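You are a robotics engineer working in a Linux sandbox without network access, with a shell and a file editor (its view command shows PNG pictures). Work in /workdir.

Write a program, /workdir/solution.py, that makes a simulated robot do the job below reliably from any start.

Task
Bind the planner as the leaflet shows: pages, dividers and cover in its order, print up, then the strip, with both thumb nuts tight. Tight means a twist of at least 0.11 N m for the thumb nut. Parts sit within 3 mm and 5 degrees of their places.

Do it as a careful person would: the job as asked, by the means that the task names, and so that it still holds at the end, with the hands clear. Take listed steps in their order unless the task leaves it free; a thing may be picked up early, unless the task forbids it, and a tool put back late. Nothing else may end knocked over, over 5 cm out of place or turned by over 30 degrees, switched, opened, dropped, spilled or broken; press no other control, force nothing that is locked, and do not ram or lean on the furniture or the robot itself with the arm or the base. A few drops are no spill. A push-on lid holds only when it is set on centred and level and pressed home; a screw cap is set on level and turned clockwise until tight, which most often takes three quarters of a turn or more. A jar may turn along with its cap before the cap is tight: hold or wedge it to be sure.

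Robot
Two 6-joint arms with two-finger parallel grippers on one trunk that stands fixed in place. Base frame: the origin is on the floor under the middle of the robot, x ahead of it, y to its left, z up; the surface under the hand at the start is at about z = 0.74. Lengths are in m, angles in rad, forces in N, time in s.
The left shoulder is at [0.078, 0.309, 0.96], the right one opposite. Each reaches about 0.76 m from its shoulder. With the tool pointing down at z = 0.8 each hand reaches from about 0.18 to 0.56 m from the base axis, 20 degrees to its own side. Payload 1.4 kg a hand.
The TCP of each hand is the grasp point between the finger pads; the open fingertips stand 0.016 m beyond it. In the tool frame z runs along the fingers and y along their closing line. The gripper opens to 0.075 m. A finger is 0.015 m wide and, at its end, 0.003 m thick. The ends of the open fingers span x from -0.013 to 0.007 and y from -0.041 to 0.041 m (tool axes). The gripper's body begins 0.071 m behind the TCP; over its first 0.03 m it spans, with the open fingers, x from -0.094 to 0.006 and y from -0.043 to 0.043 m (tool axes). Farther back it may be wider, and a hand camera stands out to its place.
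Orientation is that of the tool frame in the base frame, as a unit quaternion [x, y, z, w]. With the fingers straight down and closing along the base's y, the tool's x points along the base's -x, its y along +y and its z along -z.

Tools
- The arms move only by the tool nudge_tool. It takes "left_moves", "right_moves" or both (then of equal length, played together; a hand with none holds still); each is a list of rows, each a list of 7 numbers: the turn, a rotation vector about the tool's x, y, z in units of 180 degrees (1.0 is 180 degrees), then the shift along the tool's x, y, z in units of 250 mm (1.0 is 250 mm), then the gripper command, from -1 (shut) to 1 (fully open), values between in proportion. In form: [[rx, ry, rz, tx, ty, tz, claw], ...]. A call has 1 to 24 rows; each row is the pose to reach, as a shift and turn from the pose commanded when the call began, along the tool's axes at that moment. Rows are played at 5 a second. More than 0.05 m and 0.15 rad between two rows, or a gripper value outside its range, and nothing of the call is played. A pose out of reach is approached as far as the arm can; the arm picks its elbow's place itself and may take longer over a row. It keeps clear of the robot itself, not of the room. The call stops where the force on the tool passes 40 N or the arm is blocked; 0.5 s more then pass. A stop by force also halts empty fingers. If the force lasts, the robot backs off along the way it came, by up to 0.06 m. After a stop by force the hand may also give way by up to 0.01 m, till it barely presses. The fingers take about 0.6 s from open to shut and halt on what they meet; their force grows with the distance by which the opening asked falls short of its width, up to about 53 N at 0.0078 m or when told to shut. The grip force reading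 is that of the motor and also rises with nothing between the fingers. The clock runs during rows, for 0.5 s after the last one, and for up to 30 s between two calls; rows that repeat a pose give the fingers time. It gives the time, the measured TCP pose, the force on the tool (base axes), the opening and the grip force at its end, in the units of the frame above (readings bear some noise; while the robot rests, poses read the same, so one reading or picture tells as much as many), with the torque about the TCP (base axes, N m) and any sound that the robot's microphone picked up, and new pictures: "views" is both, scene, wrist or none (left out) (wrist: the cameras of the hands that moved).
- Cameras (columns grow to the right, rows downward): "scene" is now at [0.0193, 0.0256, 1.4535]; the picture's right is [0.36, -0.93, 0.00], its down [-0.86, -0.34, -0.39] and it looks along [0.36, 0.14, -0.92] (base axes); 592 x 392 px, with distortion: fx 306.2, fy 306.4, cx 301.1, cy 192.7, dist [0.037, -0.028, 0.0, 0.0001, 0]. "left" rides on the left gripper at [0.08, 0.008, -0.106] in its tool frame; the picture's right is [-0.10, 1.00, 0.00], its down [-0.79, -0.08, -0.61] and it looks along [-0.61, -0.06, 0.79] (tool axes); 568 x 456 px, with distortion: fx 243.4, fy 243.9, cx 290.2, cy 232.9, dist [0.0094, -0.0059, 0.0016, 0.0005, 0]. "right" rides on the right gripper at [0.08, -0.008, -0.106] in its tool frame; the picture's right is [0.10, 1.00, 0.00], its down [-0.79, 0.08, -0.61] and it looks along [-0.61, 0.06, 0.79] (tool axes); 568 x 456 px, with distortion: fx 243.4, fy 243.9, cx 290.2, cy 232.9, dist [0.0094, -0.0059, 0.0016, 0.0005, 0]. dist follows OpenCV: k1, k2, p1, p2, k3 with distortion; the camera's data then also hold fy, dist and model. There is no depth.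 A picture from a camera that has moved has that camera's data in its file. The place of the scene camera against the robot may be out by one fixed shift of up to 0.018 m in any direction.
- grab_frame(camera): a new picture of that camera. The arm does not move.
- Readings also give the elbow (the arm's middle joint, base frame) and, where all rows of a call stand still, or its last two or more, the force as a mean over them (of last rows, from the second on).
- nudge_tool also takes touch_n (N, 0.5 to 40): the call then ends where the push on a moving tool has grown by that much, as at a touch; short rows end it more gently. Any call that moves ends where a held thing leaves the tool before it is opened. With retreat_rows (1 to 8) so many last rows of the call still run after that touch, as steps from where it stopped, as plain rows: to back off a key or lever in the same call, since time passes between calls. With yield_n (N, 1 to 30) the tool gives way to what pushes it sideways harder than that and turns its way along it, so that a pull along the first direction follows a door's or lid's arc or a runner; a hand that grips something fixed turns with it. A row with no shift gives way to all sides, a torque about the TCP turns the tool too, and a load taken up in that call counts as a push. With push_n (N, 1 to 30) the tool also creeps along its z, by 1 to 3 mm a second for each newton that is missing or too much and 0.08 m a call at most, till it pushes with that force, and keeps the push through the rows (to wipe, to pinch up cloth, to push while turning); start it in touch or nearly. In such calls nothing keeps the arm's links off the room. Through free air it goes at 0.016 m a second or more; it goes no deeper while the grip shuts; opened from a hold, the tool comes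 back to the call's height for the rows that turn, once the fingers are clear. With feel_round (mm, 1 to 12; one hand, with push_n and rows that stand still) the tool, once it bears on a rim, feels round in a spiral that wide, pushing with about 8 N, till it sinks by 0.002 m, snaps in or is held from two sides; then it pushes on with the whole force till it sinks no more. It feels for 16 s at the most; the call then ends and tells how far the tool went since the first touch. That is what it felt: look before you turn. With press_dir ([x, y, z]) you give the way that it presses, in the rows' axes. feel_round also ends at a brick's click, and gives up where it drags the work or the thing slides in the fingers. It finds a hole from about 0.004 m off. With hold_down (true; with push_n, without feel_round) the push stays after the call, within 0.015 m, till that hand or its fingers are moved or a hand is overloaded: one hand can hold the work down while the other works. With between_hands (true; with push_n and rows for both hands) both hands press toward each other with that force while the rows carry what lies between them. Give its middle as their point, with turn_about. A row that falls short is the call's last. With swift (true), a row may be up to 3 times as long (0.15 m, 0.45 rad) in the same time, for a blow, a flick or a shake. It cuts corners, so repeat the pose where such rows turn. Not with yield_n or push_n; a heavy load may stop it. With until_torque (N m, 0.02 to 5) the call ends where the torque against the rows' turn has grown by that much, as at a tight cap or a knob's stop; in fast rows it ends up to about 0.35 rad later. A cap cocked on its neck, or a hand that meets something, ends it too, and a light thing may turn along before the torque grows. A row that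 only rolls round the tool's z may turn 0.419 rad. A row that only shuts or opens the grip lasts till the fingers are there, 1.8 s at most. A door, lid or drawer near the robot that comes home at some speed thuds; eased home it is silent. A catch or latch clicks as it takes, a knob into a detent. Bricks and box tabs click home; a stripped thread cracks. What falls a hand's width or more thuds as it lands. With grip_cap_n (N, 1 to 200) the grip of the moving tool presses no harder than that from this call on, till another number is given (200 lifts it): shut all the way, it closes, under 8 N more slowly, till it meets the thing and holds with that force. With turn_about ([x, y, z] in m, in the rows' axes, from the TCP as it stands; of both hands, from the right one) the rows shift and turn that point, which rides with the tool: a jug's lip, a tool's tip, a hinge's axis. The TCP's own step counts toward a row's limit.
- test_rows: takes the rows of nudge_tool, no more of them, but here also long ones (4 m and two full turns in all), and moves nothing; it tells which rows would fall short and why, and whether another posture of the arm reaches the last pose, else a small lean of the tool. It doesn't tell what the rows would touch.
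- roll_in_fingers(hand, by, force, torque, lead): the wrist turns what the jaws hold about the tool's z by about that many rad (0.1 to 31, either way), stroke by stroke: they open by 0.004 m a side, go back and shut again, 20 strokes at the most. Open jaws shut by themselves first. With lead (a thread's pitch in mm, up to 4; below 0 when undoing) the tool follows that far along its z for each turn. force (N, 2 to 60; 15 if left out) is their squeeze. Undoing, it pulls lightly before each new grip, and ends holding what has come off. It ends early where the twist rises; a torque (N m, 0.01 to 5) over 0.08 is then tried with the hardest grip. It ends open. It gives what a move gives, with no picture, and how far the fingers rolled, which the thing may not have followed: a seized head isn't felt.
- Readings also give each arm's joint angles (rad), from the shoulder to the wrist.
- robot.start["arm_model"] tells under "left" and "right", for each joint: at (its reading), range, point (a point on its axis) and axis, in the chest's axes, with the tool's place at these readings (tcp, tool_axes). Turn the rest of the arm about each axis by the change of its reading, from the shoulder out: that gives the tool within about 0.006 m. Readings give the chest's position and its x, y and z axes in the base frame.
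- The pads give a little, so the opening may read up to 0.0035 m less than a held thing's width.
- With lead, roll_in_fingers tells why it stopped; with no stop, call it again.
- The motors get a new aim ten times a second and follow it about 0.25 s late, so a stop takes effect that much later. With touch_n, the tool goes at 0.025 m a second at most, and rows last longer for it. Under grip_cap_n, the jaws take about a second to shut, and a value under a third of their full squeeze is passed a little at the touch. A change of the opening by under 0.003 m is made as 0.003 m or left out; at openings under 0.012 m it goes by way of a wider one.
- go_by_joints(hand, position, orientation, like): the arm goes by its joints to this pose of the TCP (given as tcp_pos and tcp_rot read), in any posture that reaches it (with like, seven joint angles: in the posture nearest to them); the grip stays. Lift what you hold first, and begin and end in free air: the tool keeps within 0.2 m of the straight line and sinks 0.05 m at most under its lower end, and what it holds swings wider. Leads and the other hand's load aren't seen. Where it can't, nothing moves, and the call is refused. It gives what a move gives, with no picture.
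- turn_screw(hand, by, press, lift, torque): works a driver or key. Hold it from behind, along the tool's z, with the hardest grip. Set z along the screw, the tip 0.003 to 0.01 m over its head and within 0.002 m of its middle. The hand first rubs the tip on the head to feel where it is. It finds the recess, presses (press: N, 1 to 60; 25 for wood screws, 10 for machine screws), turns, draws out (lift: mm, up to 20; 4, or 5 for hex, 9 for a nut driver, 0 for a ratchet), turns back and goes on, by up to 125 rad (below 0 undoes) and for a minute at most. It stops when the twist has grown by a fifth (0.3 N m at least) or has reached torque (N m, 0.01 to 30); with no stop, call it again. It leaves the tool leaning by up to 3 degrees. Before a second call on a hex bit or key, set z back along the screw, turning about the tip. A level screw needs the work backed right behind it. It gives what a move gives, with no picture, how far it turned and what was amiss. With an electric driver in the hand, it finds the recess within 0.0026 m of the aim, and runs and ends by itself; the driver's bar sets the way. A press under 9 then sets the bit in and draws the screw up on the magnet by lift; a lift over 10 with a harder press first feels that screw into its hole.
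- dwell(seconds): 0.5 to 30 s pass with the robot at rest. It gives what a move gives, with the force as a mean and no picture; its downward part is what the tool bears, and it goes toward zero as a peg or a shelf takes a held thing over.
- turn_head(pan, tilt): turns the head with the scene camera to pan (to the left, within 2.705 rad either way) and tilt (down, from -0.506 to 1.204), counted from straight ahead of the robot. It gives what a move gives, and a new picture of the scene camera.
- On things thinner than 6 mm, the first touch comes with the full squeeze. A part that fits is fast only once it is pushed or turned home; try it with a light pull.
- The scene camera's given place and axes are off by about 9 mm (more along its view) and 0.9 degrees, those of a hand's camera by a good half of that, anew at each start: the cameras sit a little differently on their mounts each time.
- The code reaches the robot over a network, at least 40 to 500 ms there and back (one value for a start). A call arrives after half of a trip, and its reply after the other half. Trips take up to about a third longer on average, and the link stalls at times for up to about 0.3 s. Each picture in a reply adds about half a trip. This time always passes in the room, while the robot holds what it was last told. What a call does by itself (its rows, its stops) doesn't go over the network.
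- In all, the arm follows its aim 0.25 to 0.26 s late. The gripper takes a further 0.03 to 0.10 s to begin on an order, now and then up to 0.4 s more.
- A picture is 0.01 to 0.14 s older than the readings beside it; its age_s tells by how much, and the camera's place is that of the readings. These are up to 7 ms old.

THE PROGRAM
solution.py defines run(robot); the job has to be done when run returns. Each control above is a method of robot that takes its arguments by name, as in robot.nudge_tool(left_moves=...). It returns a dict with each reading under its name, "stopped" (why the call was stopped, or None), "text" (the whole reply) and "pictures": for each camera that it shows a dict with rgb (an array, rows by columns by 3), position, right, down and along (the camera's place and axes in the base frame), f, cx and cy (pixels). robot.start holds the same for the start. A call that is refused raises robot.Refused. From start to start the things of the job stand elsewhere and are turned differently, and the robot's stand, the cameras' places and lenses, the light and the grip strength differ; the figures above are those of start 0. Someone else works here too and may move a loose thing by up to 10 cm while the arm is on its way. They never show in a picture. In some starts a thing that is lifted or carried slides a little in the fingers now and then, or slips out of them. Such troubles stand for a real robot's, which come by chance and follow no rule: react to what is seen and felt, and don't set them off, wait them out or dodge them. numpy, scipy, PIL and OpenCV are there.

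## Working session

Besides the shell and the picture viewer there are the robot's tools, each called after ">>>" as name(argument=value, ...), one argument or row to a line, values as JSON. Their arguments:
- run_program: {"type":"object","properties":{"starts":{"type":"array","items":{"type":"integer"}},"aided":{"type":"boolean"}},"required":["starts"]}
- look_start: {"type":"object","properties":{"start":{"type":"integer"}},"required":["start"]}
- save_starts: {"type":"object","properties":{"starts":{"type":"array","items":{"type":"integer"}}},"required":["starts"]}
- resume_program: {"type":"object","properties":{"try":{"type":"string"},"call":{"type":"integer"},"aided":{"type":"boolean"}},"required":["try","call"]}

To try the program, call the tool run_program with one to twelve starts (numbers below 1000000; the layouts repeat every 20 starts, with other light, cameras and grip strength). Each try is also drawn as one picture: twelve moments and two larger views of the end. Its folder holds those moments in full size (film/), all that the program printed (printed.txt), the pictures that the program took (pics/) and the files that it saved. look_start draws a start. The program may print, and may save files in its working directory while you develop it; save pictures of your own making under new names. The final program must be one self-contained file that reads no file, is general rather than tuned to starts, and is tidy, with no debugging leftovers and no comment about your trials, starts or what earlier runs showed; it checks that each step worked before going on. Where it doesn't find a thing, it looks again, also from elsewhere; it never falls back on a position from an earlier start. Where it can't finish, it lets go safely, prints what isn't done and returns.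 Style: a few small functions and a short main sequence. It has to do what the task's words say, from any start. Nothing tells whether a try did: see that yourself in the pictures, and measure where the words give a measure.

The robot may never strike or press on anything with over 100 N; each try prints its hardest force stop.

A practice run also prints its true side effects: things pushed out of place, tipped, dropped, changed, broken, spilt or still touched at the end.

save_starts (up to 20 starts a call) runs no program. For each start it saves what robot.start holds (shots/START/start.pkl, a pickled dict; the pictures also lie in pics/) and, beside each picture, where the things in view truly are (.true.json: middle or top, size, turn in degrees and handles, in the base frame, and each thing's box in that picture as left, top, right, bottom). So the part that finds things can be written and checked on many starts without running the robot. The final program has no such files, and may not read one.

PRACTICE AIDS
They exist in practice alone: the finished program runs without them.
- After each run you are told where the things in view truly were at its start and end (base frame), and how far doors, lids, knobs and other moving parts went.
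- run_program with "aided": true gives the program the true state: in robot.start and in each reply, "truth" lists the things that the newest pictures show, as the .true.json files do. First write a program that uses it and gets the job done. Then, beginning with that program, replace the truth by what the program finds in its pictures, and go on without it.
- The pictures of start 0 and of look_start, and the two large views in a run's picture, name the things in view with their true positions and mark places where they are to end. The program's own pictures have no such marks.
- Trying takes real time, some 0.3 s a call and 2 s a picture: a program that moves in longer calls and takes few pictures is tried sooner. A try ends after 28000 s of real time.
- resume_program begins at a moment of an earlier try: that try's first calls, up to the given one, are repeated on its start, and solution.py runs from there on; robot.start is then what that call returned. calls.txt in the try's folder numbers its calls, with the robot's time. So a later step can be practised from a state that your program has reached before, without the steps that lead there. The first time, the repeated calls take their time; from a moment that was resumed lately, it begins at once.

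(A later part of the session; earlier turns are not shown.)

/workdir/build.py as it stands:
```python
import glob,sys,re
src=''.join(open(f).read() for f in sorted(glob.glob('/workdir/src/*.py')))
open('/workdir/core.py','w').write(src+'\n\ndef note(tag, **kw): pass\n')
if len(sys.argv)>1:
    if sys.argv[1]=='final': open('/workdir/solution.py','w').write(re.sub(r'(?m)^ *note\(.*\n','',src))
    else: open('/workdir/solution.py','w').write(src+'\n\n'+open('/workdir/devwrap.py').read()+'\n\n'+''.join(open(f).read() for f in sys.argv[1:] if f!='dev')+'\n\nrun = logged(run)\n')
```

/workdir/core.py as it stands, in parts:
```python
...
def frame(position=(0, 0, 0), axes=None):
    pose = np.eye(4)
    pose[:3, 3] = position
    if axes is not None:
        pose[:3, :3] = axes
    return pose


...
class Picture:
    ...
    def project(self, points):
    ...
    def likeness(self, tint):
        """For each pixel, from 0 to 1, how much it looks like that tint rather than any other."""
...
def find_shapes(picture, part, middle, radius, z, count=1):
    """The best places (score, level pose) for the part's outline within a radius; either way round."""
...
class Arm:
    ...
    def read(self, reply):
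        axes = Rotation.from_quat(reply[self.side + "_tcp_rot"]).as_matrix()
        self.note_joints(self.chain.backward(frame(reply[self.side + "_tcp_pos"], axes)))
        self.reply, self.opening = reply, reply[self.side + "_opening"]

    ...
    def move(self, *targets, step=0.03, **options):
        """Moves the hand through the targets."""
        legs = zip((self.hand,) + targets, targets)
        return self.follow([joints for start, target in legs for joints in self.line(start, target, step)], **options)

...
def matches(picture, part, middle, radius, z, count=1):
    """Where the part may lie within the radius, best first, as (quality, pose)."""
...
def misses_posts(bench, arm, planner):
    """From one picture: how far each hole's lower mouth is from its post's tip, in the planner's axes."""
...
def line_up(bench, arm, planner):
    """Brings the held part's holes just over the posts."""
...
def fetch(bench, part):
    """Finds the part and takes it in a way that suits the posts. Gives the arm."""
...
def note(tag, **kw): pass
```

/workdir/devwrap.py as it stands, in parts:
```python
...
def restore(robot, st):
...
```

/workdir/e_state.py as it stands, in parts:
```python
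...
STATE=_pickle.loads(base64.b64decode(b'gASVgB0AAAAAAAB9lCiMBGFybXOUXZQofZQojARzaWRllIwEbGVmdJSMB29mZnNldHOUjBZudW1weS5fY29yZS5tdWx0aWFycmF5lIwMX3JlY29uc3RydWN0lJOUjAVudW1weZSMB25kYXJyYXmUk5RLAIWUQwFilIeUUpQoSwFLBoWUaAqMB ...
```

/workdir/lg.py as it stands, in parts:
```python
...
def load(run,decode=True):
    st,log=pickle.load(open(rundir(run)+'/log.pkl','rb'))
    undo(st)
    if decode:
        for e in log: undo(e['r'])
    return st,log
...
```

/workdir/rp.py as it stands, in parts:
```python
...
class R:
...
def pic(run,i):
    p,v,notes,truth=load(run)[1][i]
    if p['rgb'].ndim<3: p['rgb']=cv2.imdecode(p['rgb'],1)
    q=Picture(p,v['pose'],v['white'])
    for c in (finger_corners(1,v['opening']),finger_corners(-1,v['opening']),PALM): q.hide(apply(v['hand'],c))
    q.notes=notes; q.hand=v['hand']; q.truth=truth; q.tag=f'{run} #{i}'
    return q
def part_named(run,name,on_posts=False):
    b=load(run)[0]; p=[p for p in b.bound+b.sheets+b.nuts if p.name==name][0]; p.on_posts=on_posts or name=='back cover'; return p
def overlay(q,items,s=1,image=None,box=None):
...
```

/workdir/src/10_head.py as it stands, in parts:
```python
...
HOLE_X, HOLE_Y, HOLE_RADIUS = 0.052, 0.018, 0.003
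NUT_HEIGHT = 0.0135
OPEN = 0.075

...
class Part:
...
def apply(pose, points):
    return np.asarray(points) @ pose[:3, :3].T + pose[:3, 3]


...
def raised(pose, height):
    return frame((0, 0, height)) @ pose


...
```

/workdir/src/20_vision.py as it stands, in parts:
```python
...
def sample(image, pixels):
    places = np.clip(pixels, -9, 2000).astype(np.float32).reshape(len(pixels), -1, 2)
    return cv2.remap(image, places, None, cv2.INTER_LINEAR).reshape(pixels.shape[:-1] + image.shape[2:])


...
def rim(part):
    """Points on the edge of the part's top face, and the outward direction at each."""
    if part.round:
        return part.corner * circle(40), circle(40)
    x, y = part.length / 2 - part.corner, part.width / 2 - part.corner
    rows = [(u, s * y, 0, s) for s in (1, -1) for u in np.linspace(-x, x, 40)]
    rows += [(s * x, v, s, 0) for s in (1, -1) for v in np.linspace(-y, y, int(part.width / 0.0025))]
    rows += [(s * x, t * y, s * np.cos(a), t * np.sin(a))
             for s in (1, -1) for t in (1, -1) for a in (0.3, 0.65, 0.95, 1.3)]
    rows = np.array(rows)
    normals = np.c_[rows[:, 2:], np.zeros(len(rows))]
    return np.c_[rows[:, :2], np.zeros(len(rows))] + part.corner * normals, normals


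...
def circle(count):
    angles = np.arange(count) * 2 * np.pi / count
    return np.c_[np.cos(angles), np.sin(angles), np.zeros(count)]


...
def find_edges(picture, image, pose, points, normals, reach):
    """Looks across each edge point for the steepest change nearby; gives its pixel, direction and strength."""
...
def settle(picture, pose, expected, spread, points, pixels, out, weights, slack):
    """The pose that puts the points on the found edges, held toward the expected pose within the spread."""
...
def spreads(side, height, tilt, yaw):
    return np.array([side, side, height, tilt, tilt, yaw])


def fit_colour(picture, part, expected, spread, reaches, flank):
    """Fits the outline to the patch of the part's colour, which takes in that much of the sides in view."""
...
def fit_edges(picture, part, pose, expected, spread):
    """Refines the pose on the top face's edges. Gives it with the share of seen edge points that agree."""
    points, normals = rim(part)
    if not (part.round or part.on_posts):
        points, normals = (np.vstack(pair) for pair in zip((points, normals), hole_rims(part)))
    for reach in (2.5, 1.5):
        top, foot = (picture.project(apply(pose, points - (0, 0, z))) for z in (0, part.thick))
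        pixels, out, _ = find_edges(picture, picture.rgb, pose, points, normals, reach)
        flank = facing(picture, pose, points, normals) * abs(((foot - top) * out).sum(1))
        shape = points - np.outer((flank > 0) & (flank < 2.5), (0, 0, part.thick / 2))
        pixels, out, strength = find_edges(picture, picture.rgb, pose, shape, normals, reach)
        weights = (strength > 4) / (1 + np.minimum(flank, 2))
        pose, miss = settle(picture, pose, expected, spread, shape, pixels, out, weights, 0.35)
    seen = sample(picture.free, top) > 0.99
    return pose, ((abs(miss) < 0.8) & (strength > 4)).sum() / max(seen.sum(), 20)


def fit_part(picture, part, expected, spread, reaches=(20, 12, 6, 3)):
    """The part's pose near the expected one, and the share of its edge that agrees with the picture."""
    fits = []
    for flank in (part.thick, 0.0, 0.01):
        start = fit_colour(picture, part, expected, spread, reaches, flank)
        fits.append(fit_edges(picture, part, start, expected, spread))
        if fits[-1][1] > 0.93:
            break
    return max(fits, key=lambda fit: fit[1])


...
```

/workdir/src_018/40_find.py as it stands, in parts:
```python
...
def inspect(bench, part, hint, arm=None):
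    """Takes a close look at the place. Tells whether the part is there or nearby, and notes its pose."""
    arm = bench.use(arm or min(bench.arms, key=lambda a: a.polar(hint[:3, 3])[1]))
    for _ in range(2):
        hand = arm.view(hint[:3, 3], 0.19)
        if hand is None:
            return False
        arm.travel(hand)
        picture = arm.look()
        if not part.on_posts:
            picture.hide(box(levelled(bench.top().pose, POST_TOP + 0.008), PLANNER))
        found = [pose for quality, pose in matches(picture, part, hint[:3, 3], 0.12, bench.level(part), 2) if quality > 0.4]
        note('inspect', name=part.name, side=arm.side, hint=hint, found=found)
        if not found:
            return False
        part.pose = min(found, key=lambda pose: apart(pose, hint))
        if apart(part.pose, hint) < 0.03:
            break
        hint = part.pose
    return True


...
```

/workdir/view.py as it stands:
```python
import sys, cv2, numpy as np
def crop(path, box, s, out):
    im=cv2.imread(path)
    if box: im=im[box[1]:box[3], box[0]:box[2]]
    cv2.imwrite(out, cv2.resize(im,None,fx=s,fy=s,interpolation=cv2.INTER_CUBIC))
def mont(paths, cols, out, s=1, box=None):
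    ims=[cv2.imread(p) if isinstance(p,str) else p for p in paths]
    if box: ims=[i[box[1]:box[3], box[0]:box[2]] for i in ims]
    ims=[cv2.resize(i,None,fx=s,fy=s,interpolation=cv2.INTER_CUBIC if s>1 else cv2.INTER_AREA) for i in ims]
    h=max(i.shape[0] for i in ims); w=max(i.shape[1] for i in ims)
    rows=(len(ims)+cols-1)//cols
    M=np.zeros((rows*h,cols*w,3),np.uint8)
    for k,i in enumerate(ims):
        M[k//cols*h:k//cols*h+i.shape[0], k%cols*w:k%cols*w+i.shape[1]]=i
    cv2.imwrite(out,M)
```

```bash
cd /workdir; python3 tr.py 024_start17; cat rp.py; cat pv.py; cat lg.py
```

```text
6#2 inspect thumb nut right hint=(434 -17 15.5 -0d) found=(436 -13 15.5 -0d)
10#3 sight thumb nut share=0.675 pose=(442 -15 15.4 -0d) was=(436 -13 15.5 -0d)
12#4 sight thumb nut share=0.6 pose=(442 -16 15.4 -0d) was=(442 -15 15.4 -0d)
14#5 sight thumb nut share=0.636 pose=(442 -15 13.8 0d) was=(442 -16 13.8 -0d)
14#5 grasp thumb nut miss=2.1 -2.7 -13.4 depth=0.0175
16#6 sight thumb nut share=0.667 pose=(443 -14 13.2 0d) was=(442 -15 13.2 -0d)
16#6 grasp thumb nut miss=2.1 -2.7 -13.4 depth=0.0175
17#6 gripped thumb nut opening=0.0194
24#7 inspect thumb nut left hint=(331 134 13.5 0d) found=
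41#15 hints thumb nut found=0.60 0.44 0.69 0.56
43#16 inspect thumb nut right hint=(475 -1 15.5 -0d) found=(476 4 15.5 -0d)
46#17 sight strip share=0.973 pose=(279 190 39.2 -105d) was=(278 191 38.9 -105d)
49#18 sight strip share=0.971 pose=(279 190 39.8 -105d) was=(279 190 39.2 -105d)
52#19 sight thumb nut share=0.65 pose=(483 4 15.4 0d) was=(476 4 15.5 -0d)
54#20 sight thumb nut share=0.5 pose=(484 5 15.4 0d) was=(483 4 15.4 -0d)
# rebuild Pictures of a run: pic(run, idx) ; overlay(picture, part, pose)
from core import *; import core, lg
from view import mont
np.set_printoptions(precision=3, suppress=True, linewidth=180)
_c={}
class R:
    Refused=ValueError
    def go_by_joints(s,**k): raise ValueError
def load(run):
    if run not in _c:
        st,log=lg.load(run,False); rb=R(); rb.start=st
        b=Bench(rb); A={a.side:a for a in b.arms}; P=[]
        states=[e for e in log if e.get('tag')=='state']
        if states:
            for a,d in zip(b.arms,states[0]['kw']['bench']['arms']):
                for k in ('offsets','base','white','eye'): setattr(a,k,d[k])
        for i,e in enumerate(log):
            if e['call']=='note': continue
            for a in b.arms:
                if a.side+'_tcp_pos' in e['r']: a.read(e['r'])
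            for c,p in (e['r'].get('pictures') or {}).items():
                a=A.get(c)
                v=e.get('view') or (a and dict(pose=a.hand@a.eye,white=a.white,hand=a.hand,opening=a.opening,side=c))
                notes=[]
                for f in log[i+1:]:
                    if f['call']!='note': break
                    notes.append(f)
                P.append((p,v,notes,e['r'].get('truth')))
        _c[run]=(b,P,log)
    return _c[run]
def pic(run,i):
    p,v,notes,truth=load(run)[1][i]
    if p['rgb'].ndim<3: p['rgb']=cv2.imdecode(p['rgb'],1)
    q=Picture(p,v['pose'],v['white'])
    for c in (finger_corners(1,v['opening']),finger_corners(-1,v['opening']),PALM): q.hide(apply(v['hand'],c))
    q.notes=notes; q.hand=v['hand']; q.truth=truth; q.tag=f'{run} #{i}'
    return q
def part_named(run,name,on_posts=False):
    b=load(run)[0]; p=[p for p in b.bound+b.sheets+b.nuts if p.name==name][0]; p.on_posts=on_posts or name=='back cover'; return p
def overlay(q,items,s=1,image=None,box=None):
    im=np.uint8(np.clip(q.rgb[...,::-1] if image is None else np.dstack([image*255]*3),0,255))
    im=cv2.resize(im,None,fx=s,fy=s,interpolation=cv2.INTER_CUBIC)
    for (part,pose),col in zip(items,[(0,0,255),(255,255,0),(0,255,0),(255,0,255)]):
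        pts=np.vstack([rim(part)[0]]+([] if part.round else [hole_rims(part)[0]]))
        for u in q.project(apply(pose,pts)): cv2.circle(im,tuple(np.int32(((u+.5)*s-.5)*16)),int(8*s**.5),col,-1,cv2.LINE_AA,4)
    if box: im=im[int(box[1]*s):int(box[3]*s),int(box[0]*s):int(box[2]*s)].copy()
    cv2.putText(im,q.tag,(5,16),0,.5,(0,0,255),1)
    return im
def replay_sight(run,i,k=0):
    q=pic(run,i); n=[f for f in q.notes if f['tag']=='sight'][k]['kw']; p=part_named(run,n['name'])
    return [overlay(q,[(p,n['was']),(p,n['pose'])]),overlay(q,[],image=q.likeness(p.tint))]
if __name__=='__main__':
    import sys
    ims=[]
    for a in sys.argv[1:]:
        run,idx=a.split(':')
        for i in idx.split(','): ims+=replay_sight(run,int(i))
    mont(ims,4,'v/b.png',.75)
# python3 pv.py RUN:idx RUN:idx ... -> v/b.png
import sys,lg
from view import mont
ims=[]; cache={}
for a in sys.argv[1:]:
    run,idx=a.split(':')
    if run not in cache: cache[run]=lg.pics(lg.load(run,False)[1])
    for i in idx.split(','): t,c,p=cache[run][int(i)]; ims.append(lg.lab(f'{run} #{i} {c}',p))
mont(ims,4 if len(ims)>6 else 3,'v/b.png',.75 if len(ims)>6 else 1)
import sys,pickle,glob,cv2,numpy as np
from view import mont
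def undo(r):
    for p in (r.get('pictures') or {}).values():
        if p['rgb'].ndim<3: p['rgb']=cv2.imdecode(p['rgb'],1)
    return r
def rundir(run): return glob.glob(f'/workdir/runs/{run}*')[0]
def load(run,decode=True):
    st,log=pickle.load(open(rundir(run)+'/log.pkl','rb'))
    undo(st)
    if decode:
        for e in log: undo(e['r'])
    return st,log
def pics(log):
    out=[];tag='';n=0
    for e in log:
        tag=e.get('tag',tag)
        if e.get('call')!='note': n+=1
        out+=[(f'{n} {tag}',c,p) for c,p in (e['r'].get('pictures') or {}).items()]
    return out
def lab(t,p):
    if p['rgb'].ndim<3: p['rgb']=cv2.imdecode(p['rgb'],1)
    im=p['rgb'][...,::-1].copy(); cv2.putText(im,str(t),(5,20),0,0.6,(0,0,255),2); return im
if __name__=='__main__':
    st,log=load(sys.argv[1],False); P=list(enumerate(pics(log)))
    if len(sys.argv)>2:
        if sys.argv[2]=='l':
            for i,(t,c,p) in P: print(i,t,c)
            sys.exit()
        P=eval('P[%s]'%sys.argv[2]) if ':' in sys.argv[2] else [P[int(i)] for i in sys.argv[2].split(',') if int(i)<len(P)]
    mont([lab(f'#{i} {t}',p) for i,(t,c,p) in P],4 if len(P)>9 else 3,'/workdir/v/b.png',0.75 if len(P)>9 else 1)
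```

```bash
cd /workdir
python3 - <<'E'
from rp import *
ims=[]
for i in (3,4,5,6,7,8,19,20):
    q=pic('024_start17',i)
    n=[f for f in q.notes if f['tag']=='sight']
    p=part_named('024_start17','thumb nut')
    if n:
        k=n[0]['kw']; u=q.project(k['pose'][:3,3]); u=np.clip(u,60,390)
        ims.append(overlay(q,[(p,k['pose'])],4,box=(u[0]-55,u[1]-45,u[0]+55,u[1]+55)))
    else: ims.append(cv2.resize(overlay(q,[]),(440,400)))
mont(ims,4,'v/b.png',1)
E
```

```text
Traceback (most recent call last):
  File "<stdin>", line 4, in <module>
  File "/workdir/rp.py", line 32, in pic
    p,v,notes,truth=load(run)[1][i]
                    ~~~~^^^^^
  File "/workdir/rp.py", line 12, in load
    b=Bench(rb); A={a.side:a for a in b.arms}; P=[]
  File "/workdir/core.py", line 729, in __init__
    self.arms = [Arm(robot, side) for side in LOOKOUTS]
                 ~~~^^^^^^^^^^^^^
  File "/workdir/core.py", line 490, in __init__
    self.eye = self.mount = inverse(self.hand_at(self.joints)) @ camera_pose(start["pictures"][side])
                                                                             ~~~~~~~~~~~~~~~~~^^^^^^
KeyError: 'left'
```

View /workdir/v/b.png

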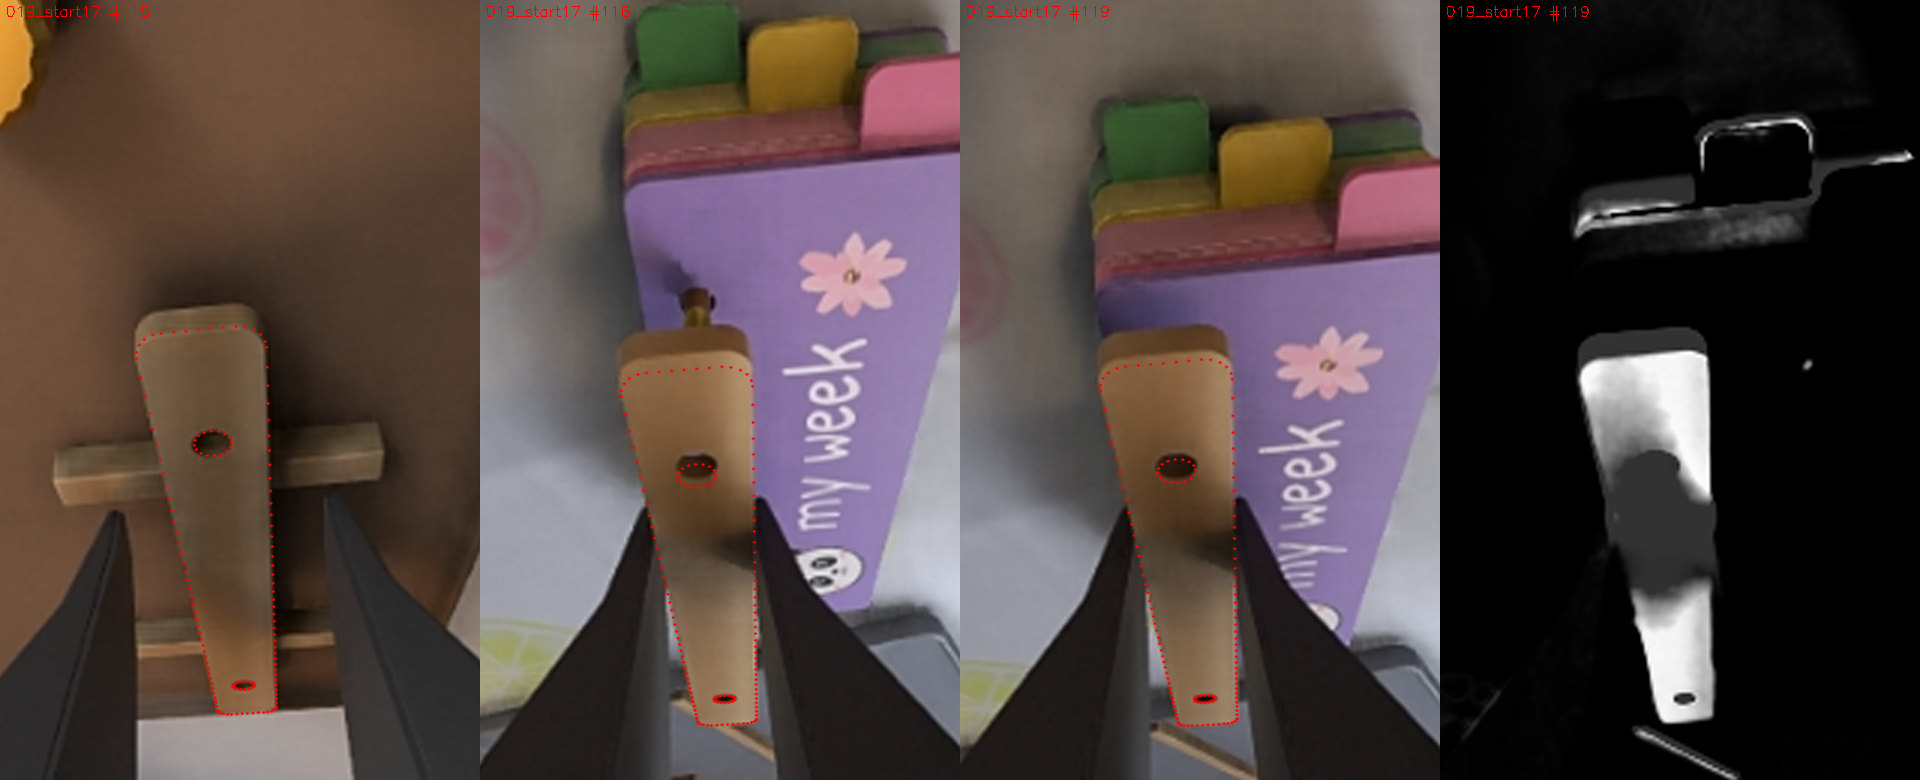

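```bash
cd /workdir; python3 - <<'E'
s=open('rp.py').read()
s=s.replace("rb=R(); rb.start=st\n","rb=R(); rb.start=st\n        if 'left' not in (st.get('pictures') or {}) or 'right' not in st['pictures']: st['pictures']={c:p for e in log[:2] for c,p in e['r']['pictures'].items()}\n")
open('rp.py','w').write(s)
E
cat > nv.py <<'E'
# zoomed nut views: python3 nv.py RUN:i,j ...
from rp import *
import sys
ims=[]
for a in sys.argv[1:]:
  run,idx=a.split(':')
  for i in idx.split(','):
    q=pic(run,int(i))
    n=[f for f in q.notes if f['tag']=='sight' and f['kw']['name']=='thumb nut']
    p=part_named(run,'thumb nut')
    if n:
        k=n[0]['kw']; u=q.project(k['pose'][:3,3]); u=np.clip(u,60,390)
        ims.append(cv2.resize(overlay(q,[(p,k['pose'])],4,box=(u[0]-55,u[1]-45,u[0]+55,u[1]+55)),(440,400)))
    else: ims.append(cv2.resize(overlay(q,[]),(440,400)))
mont(ims,4,'v/b.png',1)
E
rm v/b.png; python3 nv.py 024_start17:3,4,5,6,7,8,19,20
```

```text
(no output)
```

View /workdir/v/b.png

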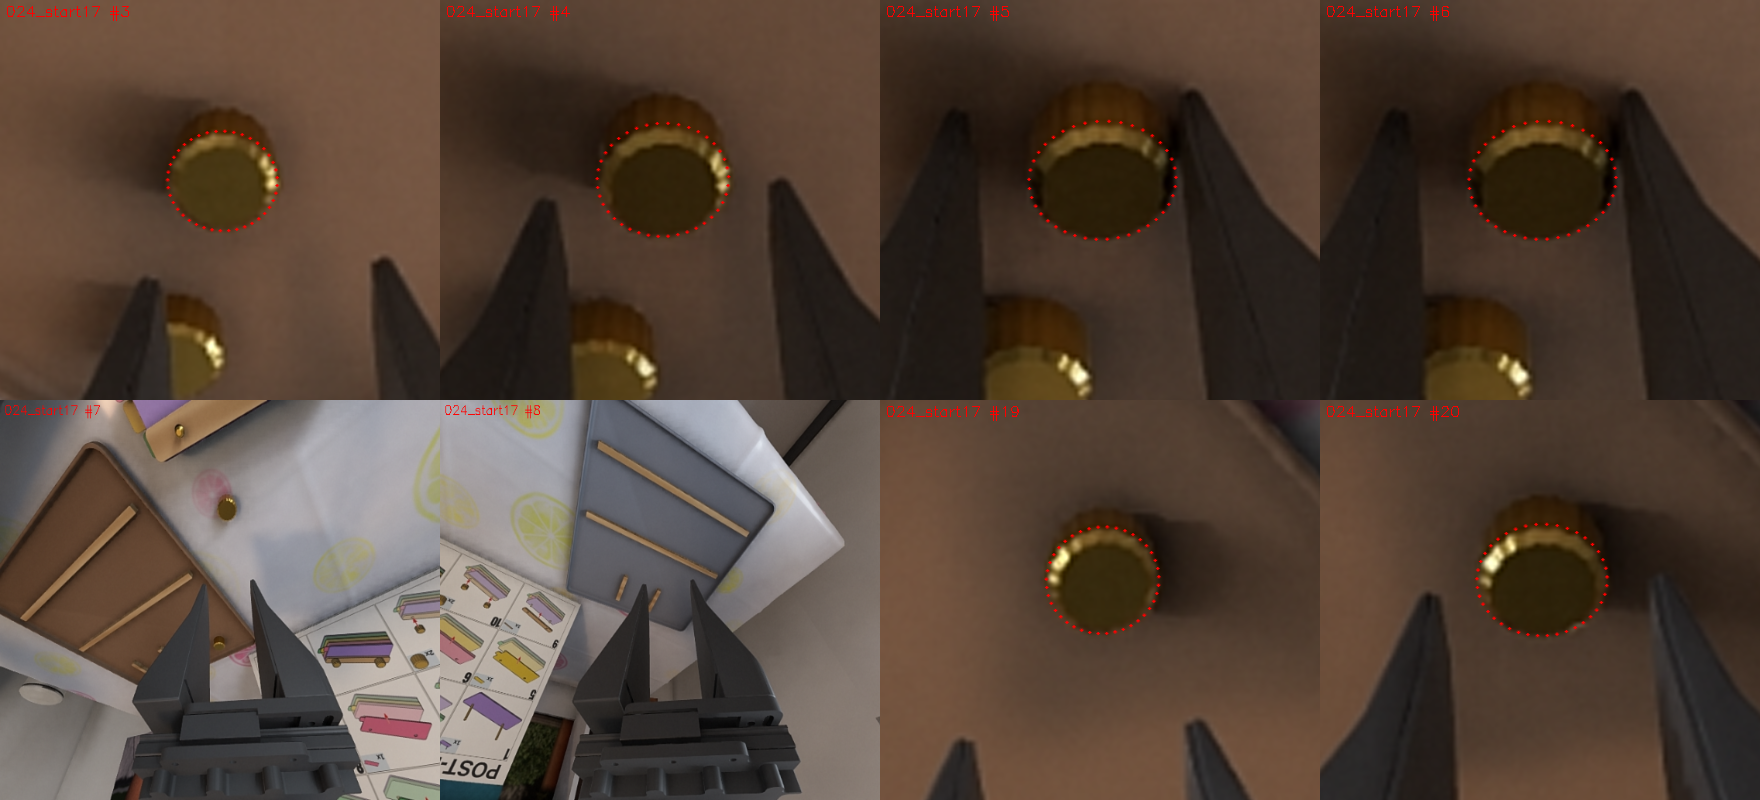

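```bash
cd /workdir; cat > t22.py <<'E'
from rp import *
run='024_start17'
p=part_named(run,'thumb nut')
ims=[]
for i in (4,6,7,16,19,20):
    q=pic(run,i)
    n=[f for f in q.notes if f['tag'] in('sight','inspect')][0]['kw']
    pose=n.get('pose',n.get('hint'))
    sc,pose2=find_shapes(q,p,pose[:2,3],0.05,pose[2,3])[0]
    print(i,sc,(pose2-pose)[:3,3]*1e3, matches(q,p,pose[:3,3],0.05,pose[2,3])[:1] and matches(q,p,pose[:3,3],0.05,pose[2,3])[0][0])
    u=q.project(pose2[:3,3]); box=(u[0]-30,u[1]-32,u[0]+30,u[1]+25)
    ims.append(cv2.resize(overlay(q,[],5,box=box),(300,285)))
    ims.append(cv2.resize(overlay(q,[],5,image=q.likeness('brass'),box=box),(300,285)))
mont(ims,6,'v/b.png',1)
E
rm v/b.png; python3 t22.py
```

```text
4 0.8373197317123413 [-2.5 -2.5  0. ] 0.4423918390274048
6 0.748713493347168 [-2.5 -2.5  0. ] 0.4006759811850155
7 0.7521035671234131 [0. 0. 0.] 0.3586569619178772
16 0.8383004665374756 [-2.5  2.5  0. ] 0.664470419883728
19 0.8739297389984131 [2.5 0.  0. ] 0.5030543303489685
20 0.8011265993118286 [2.5 2.5 0. ] 0.33303513467311857
```

View /workdir/v/b.png

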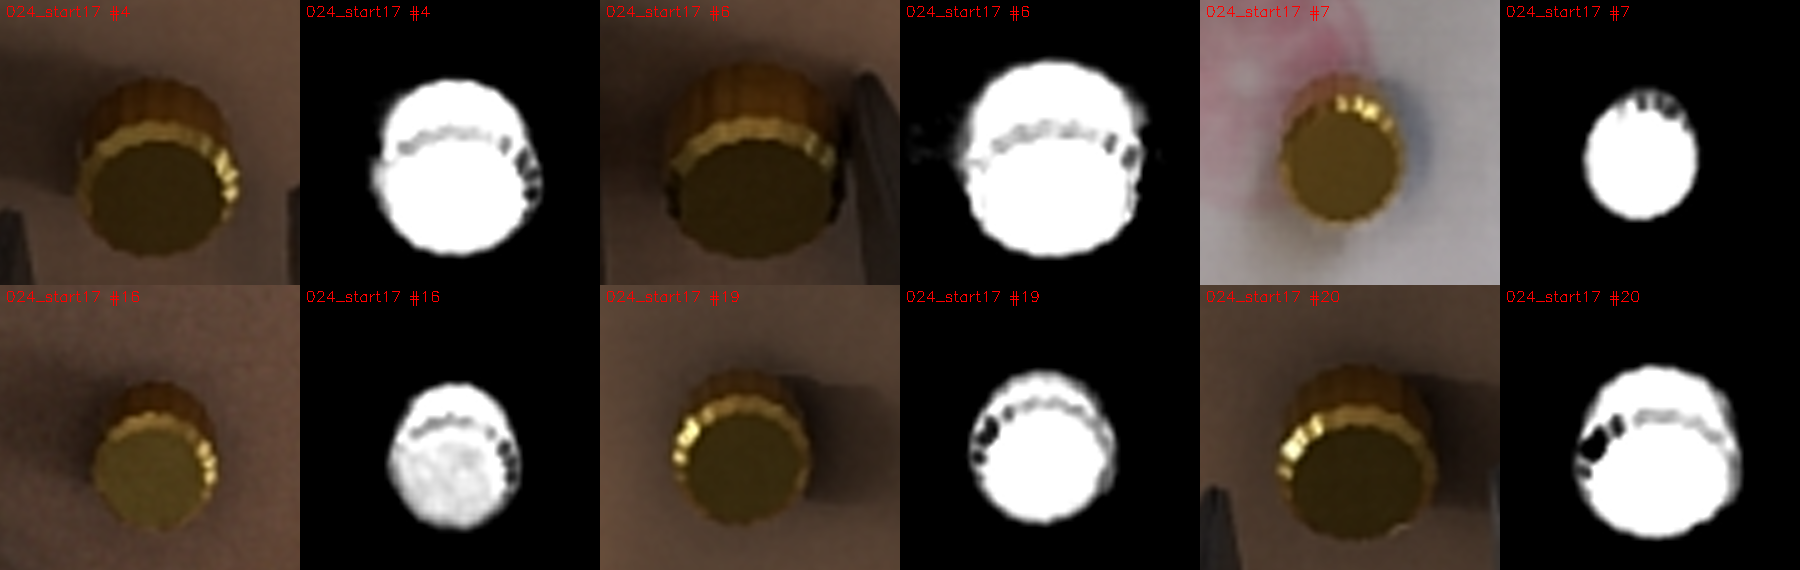

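```bash
cd /workdir; python3 - <<'E'
s=open('src/20_vision.py').read()
s=s.replace("""        return part.corner * circle(40), circle(40)
""","""        return part.corner * circle(40) - (0, 0, CHAMFER), circle(40)
""")
s=s.replace("""def fit_part(picture, part, expected, spread, reaches=(20, 12, 6, 3)):
    \"\"\"The part's pose near the expected one, and the share of its edge that agrees with the picture.\"\"\"
    fits = []
""","""def fit_nut(picture, nut, expected, reaches):
    \"\"\"Fits the upright nut to its patch of brass, then to the two edges of its chamfer.\"\"\"
    spread = spreads(0.01, 0.0002, 0.001, 0.001)
    pose = fit_colour(picture, nut, expected, spread, reaches, nut.thick - CHAMFER)
    shoulder, normals = rim(nut)
    points, normals = np.vstack([(nut.corner - CHAMFER) * normals, shoulder]), np.vstack([normals, normals])
    for reach in (1.5, 1.2):
        pixels, out, strength = find_edges(picture, picture.rgb, pose, points, normals, reach)
        pose, miss = settle(picture, pose, expected, spread, points, pixels, out, 1.0 * (strength > 4), 0.5)
    found = ((abs(miss) < 1) & (strength > 4)).reshape(2, -1).any(0)
    return pose, found.sum() / max(sample(picture.free, picture.project(apply(pose, shoulder))).sum(), 20)


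def fit_part(picture, part, expected, spread, reaches=(20, 12, 6, 3)):
    \"\"\"The part's pose near the expected one, and the share of its edge that agrees with the picture.\"\"\"
    if part.round:
        return fit_nut(picture, part, expected, reaches)
    fits = []
""")
s=s.replace("if not (part.round or part.on_posts):","if not part.on_posts:")
open('src/20_vision.py','w').write(s)
s=open('src/10_head.py').read()
s=s.replace("NUT_HEIGHT = 0.0135\n","NUT_HEIGHT, CHAMFER = 0.0135, 0.0016\n")
open('src/10_head.py','w').write(s)
E
python3 build.py; cat > t22.py <<'E'
from rp import *
import sys
ims=[]
for a in sys.argv[1:]:
  run,idx=a.split(':')
  p=part_named(run,'thumb nut')
  for i in map(int,idx.split(',')):
    q=pic(run,i)
    n=[f for f in q.notes if f['tag'] in('sight','inspect','load')][0]['kw']
    pose=n.get('pose',n.get('hint'))
    sc,pose2=find_shapes(q,p,pose[:2,3],0.03,pose[2,3])[0]
    f,share=fit_nut(q,p,pose2,(12,6,3))
    print(i,'%.2f %.2f'%(sc,share),(f-pose)[:3,3]*1e3)
    u=q.project(pose2[:3,3]); box=(u[0]-30,u[1]-32,u[0]+30,u[1]+25)
    top=Part('t','brass',0.01,0.0168,0.0168,0.0084)
    ims.append(cv2.resize(overlay(q,[(p,f),(top,raised(f,CHAMFER))],6,box=box),(360,342)))
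mont(ims,5,'v/b.png',1)
E
rm v/b.png; python3 t22.py 024_start17:2,3,4,5,6,7,16,19,20
```

```text
2 0.89 1.00 [ 2.955  3.837 -0.   ]
3 0.89 1.00 [ 1.072  0.814 -0.007]
4 0.84 1.00 [ 1.178  1.278 -0.024]
5 0.75 1.14 [ 1.234  1.156 -0.023]
6 0.75 1.11 [ 1.219  1.142 -0.019]
7 0.75 0.95 [-2.004 -1.262  0.007]
16 0.84 1.00 [ 1.301  6.052 -0.001]
19 0.87 1.00 [-0.762 -0.92  -0.013]
20 0.80 1.00 [-1.16  -1.217 -0.019]
```

View /workdir/v/b.png

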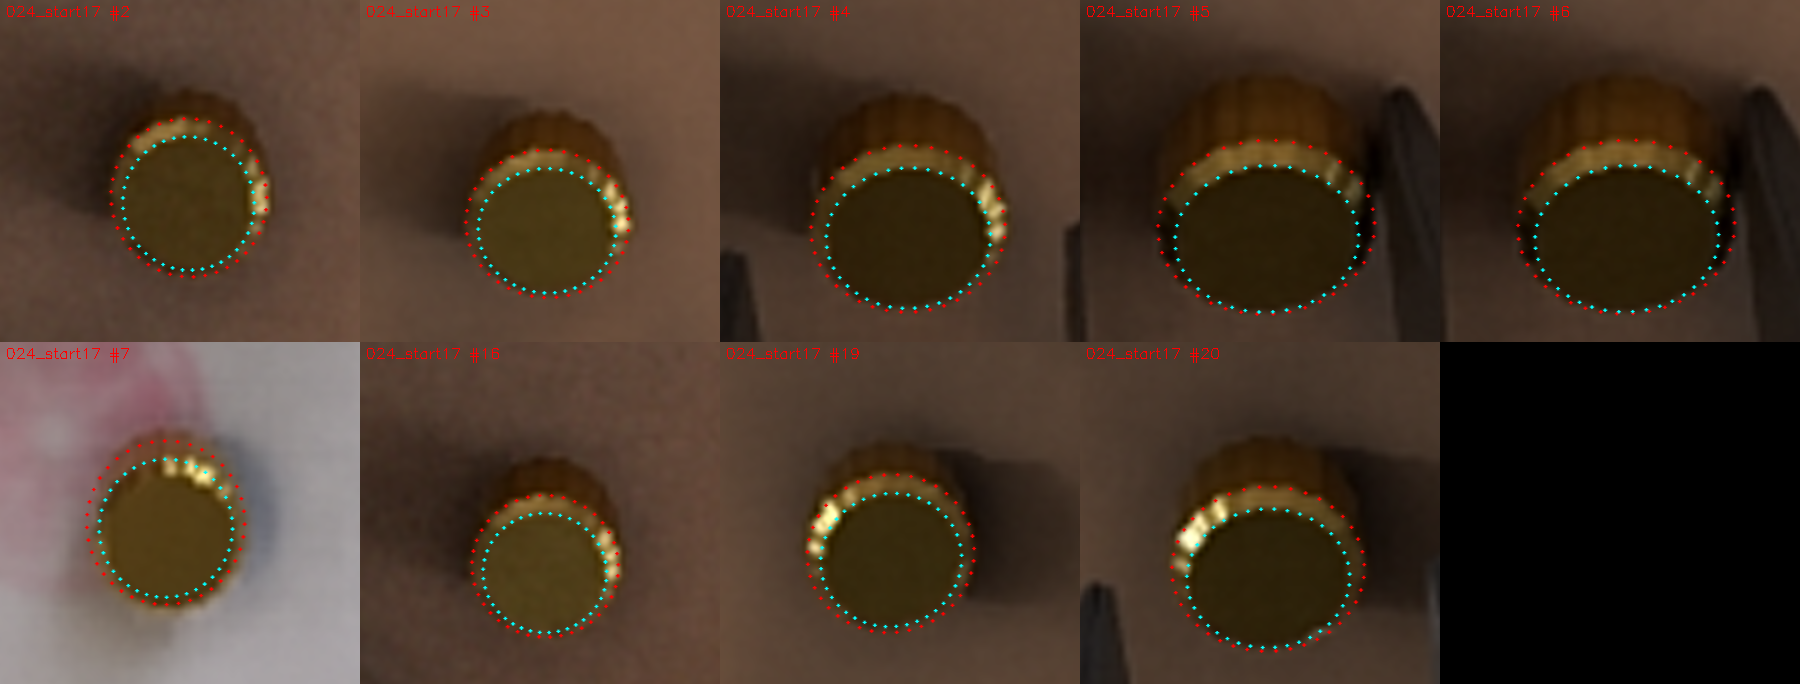

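```bash
cd /workdir; python3 - <<'E'
s=open('src/20_vision.py').read()
a=s.index("def fit_nut"); b=s.index("def fit_part")
s=s[:a]+'''def fit_nut(picture, nut, expected, reaches):
    """Fits the upright nut to its patch of brass, then to the two edges of its chamfer."""
    spread, (shoulder, normals) = spreads(0.01, 0.0002, 0.001, 0.001), rim(nut)
    rough = fit_colour(picture, nut, expected, spread, reaches, nut.thick - CHAMFER)
    points, normals = np.vstack([(nut.corner - CHAMFER) * normals, shoulder]), np.vstack([normals, normals])
    fits = []
    for pose in [rough] + [frame(CHAMFER * way) @ rough for way in circle(6)]:
        for reach in (1.5, 1.2):
            pixels, out, strength = find_edges(picture, picture.rgb, pose, points, normals, reach)
            pose, miss = settle(picture, pose, expected, spread, points, pixels, out, 1.0 * (strength > 4), 0.5)
        fits.append((np.sqrt(strength) * (strength > 4) * (abs(miss) < 0.8), pose))
    agreement, pose = max(fits, key=lambda fit: fit[0].sum())
    seen = sample(picture.free, picture.project(apply(pose, points))).sum()
    return pose, min(1.0, 1.2 * np.count_nonzero(agreement) / max(seen, 40))


'''+s[b:]
open('src/20_vision.py','w').write(s)
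E
python3 build.py; rm v/b.png; time python3 t22.py 024_start17:2,3,4,5,6,7,16,19,20
```

```text
2 0.89 1.00 [ 2.885  3.83  -0.007]
3 0.89 1.00 [ 1.072  0.814 -0.007]
4 0.84 1.00 [ 1.178  1.278 -0.024]
5 0.75 1.00 [ 1.234  1.156 -0.023]
6 0.75 1.00 [ 1.219  1.142 -0.019]
7 0.75 0.89 [-0.1   -1.835 -0.015]
16 0.84 1.00 [ 1.296  6.064 -0.002]
19 0.87 1.00 [-0.761 -0.921 -0.013]
20 0.80 1.00 [-1.15  -1.217 -0.021]
real	0m4.039s
user	0m4.076s
sys	0m0.364s
```

View /workdir/v/b.png

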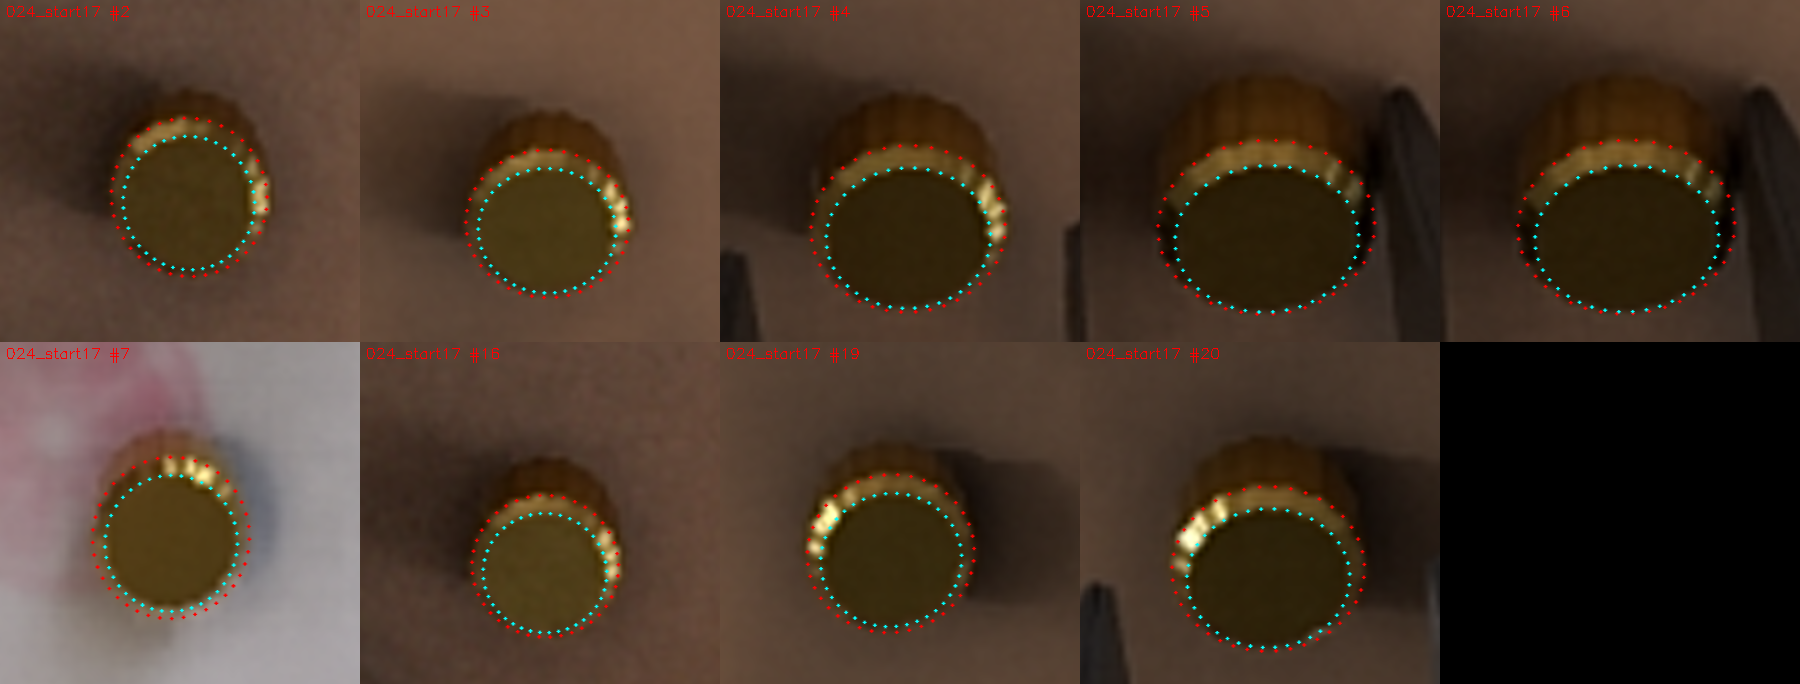

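```bash
cd /workdir; cat > e7.py <<'E'
def run(robot):
    bench = restore(robot, STATE)
    nut = bench.nuts[0]
    arm = fetch(bench, nut)
    planner = bench.top().pose
    line_up(bench, arm, planner)
    note('state', bench=bench)
    arm.move(raised(arm.hand, -0.008), step=0.004, learn=0)
    misses_posts(bench, arm, planner)
    note('state', bench=bench)
E
python3 build.py e_state.py e7.py
```

```text
(no output)
```

>>> resume_program(
  try="019_start17",
  call=400,
  aided=true,
)

```text
start 17: the program ran to its end; ended at 1076 s after 45 calls; force stops 0; side effects: pl nut0 is still touched; picture: runs/025_start17/film.png
truly, at the start (base frame, m): planner back cover middle [0.383, 0.189, 0.764], turned 137.0 degrees; green page block middle [0.304, 0.507, 0.756], turned 9.0 degrees; green divider middle [0.295, -0.156, 0.753], turned -4.0 degrees; yellow page block middle [0.317, 0.42, 0.756], turned 9.0 degrees; yellow divider middle [0.307, 0.02, 0.753], turned -4.0 degrees; pink page block middle [0.29, 0.594, 0.756], turned 9.0 degrees; pink divider middle [0.301, -0.068, 0.753], turned -4.0 degrees; planner front cover middle [0.452, 0.53, 0.753], turned -81.0 degrees; binding strip middle [0.445, -0.128, 0.754], turned -94.0 degrees; thumb nut middle [0.432, -0.015, 0.751], turned -94.0 degrees; thumb nut middle [0.472, 0.002, 0.751], turned -174.0 degrees; brown divider tray middle [0.353, -0.072, 0.746], turned -94.0 degrees; grey page tray middle [0.358, 0.515, 0.746], turned -81.0 degrees
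truly, at the end (base frame, m): planner back cover middle [0.258, 0.195, 0.764], turned -106.0 degrees; green page block middle [0.258, 0.194, 0.747], turned -106.0 degrees; green divider middle [0.256, 0.189, 0.752], turned -106.0 degrees; yellow page block middle [0.257, 0.194, 0.757], turned -106.0 degrees; yellow divider middle [0.255, 0.189, 0.762], turned -106.0 degrees; pink page block middle [0.257, 0.194, 0.767], turned -106.0 degrees; pink divider middle [0.256, 0.19, 0.772], turned -106.0 degrees; planner front cover middle [0.258, 0.196, 0.774], turned -106.0 degrees; binding strip middle [0.274, 0.189, 0.778], turned 74.0 degrees; thumb nut middle [0.284, 0.241, 0.794], turned 175.0 degrees; thumb nut middle [0.475, 0.0, 0.751], turned -174.0 degrees; grey page tray middle [0.358, 0.515, 0.746], turned -81.0 degrees; brown divider tray middle [0.357, -0.074, 0.746], turned -94.0 degrees; planner leaflet middle [0.643, 0.226, 0.873], turned -91.0 degrees
truly, parts that move: lilac notebook cover turns from 0 (shut) to 185 (open) degrees: -0 at the start, -0 to -0 on the way, -0 at the end
calls 45 cpu 7
```

```bash
cd /workdir; python3 tr.py 025_start17; python3 - <<'E'
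import lg
st,log=lg.load('025_start17',False)
for e in log[-12:]:
    for t in e['r'].get('truth') or []:
        if 'nut' in t['name'] or 'strip' in t['name'] or 'back' in t['name']: print(t)
    if e['r'].get('truth'): print()
E
rm v/b.png; python3 pv.py 025_start17:-6,-5,-4,-3,-2,-1
```

```text
6#2 inspect thumb nut right hint=(434 -17 15.5 -0d) found=(437 -13 15.5 0d)
10#3 sight thumb nut share=1 pose=(443 -15 15.5 -0d) was=(437 -13 15.5 0d)
12#4 sight thumb nut share=0.975 pose=(443 -14 15.5 -0d) was=(443 -15 15.5 0d)
14#5 sight thumb nut share=1 pose=(443 -14 14.2 0d) was=(443 -14 14.2 0d)
14#5 grasp thumb nut miss=2.2 -2.4 -13.5 depth=0.0175
16#6 sight thumb nut share=1 pose=(443 -13 12.2 0d) was=(443 -14 12.2 0d)
16#6 grasp thumb nut miss=2.3 -2.3 -13.5 depth=0.0175
17#6 gripped thumb nut opening=0.0194
24#7 inspect thumb nut left hint=(331 134 13.5 0d) found=(329 133 15.5 0d)
26#8 sight strip share=0.973 pose=(279 190 39.2 -105d) was=(278 191 38.9 -105d)
29#9 sight strip share=0.971 pose=(279 190 39.5 -105d) was=(279 190 39.2 -105d)
31#10 sight thumb nut share=0.795 pose=(328 133 15.5 0d) was=(329 133 15.5 0d)
33#11 sight thumb nut share=0.645 pose=(328 134 15.4 0d) was=(328 133 15.5 0d)
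35#12 sight thumb nut share=0.99 pose=(330 133 11.9 0d) was=(328 134 12.0 0d)
35#12 grasp thumb nut miss=-2.6 0.7 -13.5 depth=0.0175
37#13 sight thumb nut share=1 pose=(330 134 9.2 0d) was=(330 133 9.2 0d)
37#13 grasp thumb nut miss=-0.8 -0.6 -13.5 depth=0.0175
38#13 gripped thumb nut opening=0.019
40#14 load thumb nut share=1 slip=1.4 -0.2 0.0 -0.0 0.0 -0.0
40#14 planner share=1 moved=-0.2 -0.3 -0.1 -0.0 0.1 -0.5
40#14 misses misses=0.5 1.0 18.0
43#15 load thumb nut share=1 slip=0.0 0.0 0.0 -0.0 0.0 -0.0
43#15 planner share=0.936 moved=-0.1 -0.2 0.0 -0.0 -0.0 0.0
43#15 misses misses=0.3 -0.3 1.7
43#15 state 
45#16 load thumb nut share=1 slip=-0.0 -0.0 0.0 -0.0 0.0 -0.0
45#16 planner share=0.952 moved=-0.6 -0.6 -0.1 -0.0 0.1 -0.2
45#16 misses misses=-0.1 -2.2 -4.3
45#16 state 
{'name': 'planner back cover', 'centre': [0.258, 0.195, 0.764], 'size': [0.15, 0.056, 0.048], 'yaw': -106.0, 'tilt': 0, 'foot_top_z': [0.74, 0.787]}
{'name': 'binding strip', 'centre': [0.274, 0.189, 0.778], 'size': [0.15, 0.018, 0.005], 'yaw': 74.0, 'tilt': 0, 'foot_top_z': [0.775, 0.78]}
{'name': 'thumb nut', 'centre': [0.286, 0.24, 0.8], 'size': [0.02, 0.02, 0.014], 'yaw': 175.0, 'tilt': 0, 'foot_top_z': [0.793, 0.807]}
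{'name': 'thumb nut', 'centre': [0.475, 0.0, 0.751], 'size': [0.02, 0.02, 0.014], 'yaw': -174.0, 'tilt': 0, 'foot_top_z': [0.744, 0.757]}

{'name': 'planner back cover', 'centre': [0.258, 0.195, 0.764], 'size': [0.15, 0.056, 0.048], 'yaw': -106.0, 'tilt': 0, 'foot_top_z': [0.74, 0.787]}
{'name': 'binding strip', 'centre': [0.274, 0.189, 0.778], 'size': [0.15, 0.018, 0.005], 'yaw': 74.0, 'tilt': 0, 'foot_top_z': [0.775, 0.78]}
{'name': 'thumb nut', 'centre': [0.286, 0.24, 0.8], 'size': [0.02, 0.02, 0.014], 'yaw': 175.0, 'tilt': 0, 'foot_top_z': [0.793, 0.807]}
{'name': 'thumb nut', 'centre': [0.475, 0.0, 0.751], 'size': [0.02, 0.02, 0.014], 'yaw': -174.0, 'tilt': 0, 'foot_top_z': [0.744, 0.757]}

{'name': 'planner back cover', 'centre': [0.258, 0.195, 0.764], 'size': [0.15, 0.056, 0.048], 'yaw': -106.0, 'tilt': 0, 'foot_top_z': [0.74, 0.787]}
{'name': 'binding strip', 'centre': [0.274, 0.189, 0.778], 'size': [0.15, 0.018, 0.005], 'yaw': 74.0, 'tilt': 0, 'foot_top_z': [0.775, 0.78]}
{'name': 'thumb nut', 'centre': [0.284, 0.241, 0.794], 'size': [0.02, 0.02, 0.014], 'yaw': 175.0, 'tilt': 0, 'foot_top_z': [0.787, 0.801]}
{'name': 'thumb nut', 'centre': [0.475, 0.0, 0.751], 'size': [0.02, 0.02, 0.014], 'yaw': -174.0, 'tilt': 0, 'foot_top_z': [0.744, 0.757]}

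{'name': 'planner back cover', 'centre': [0.258, 0.195, 0.764], 'size': [0.15, 0.056, 0.048], 'yaw': -106.0, 'tilt': 0, 'foot_top_z': [0.74, 0.787]}
{'name': 'binding strip', 'centre': [0.274, 0.189, 0.778], 'size': [0.15, 0.018, 0.005], 'yaw': 74.0, 'tilt': 0, 'foot_top_z': [0.775, 0.78]}
{'name': 'thumb nut', 'centre': [0.284, 0.241, 0.794], 'size': [0.02, 0.02, 0.014], 'yaw': 175.0, 'tilt': 0, 'foot_top_z': [0.787, 0.801]}
{'name': 'thumb nut', 'centre': [0.475, 0.0, 0.751], 'size': [0.02, 0.02, 0.014], 'yaw': -174.0, 'tilt': 0, 'foot_top_z': [0.744, 0.757]}
```

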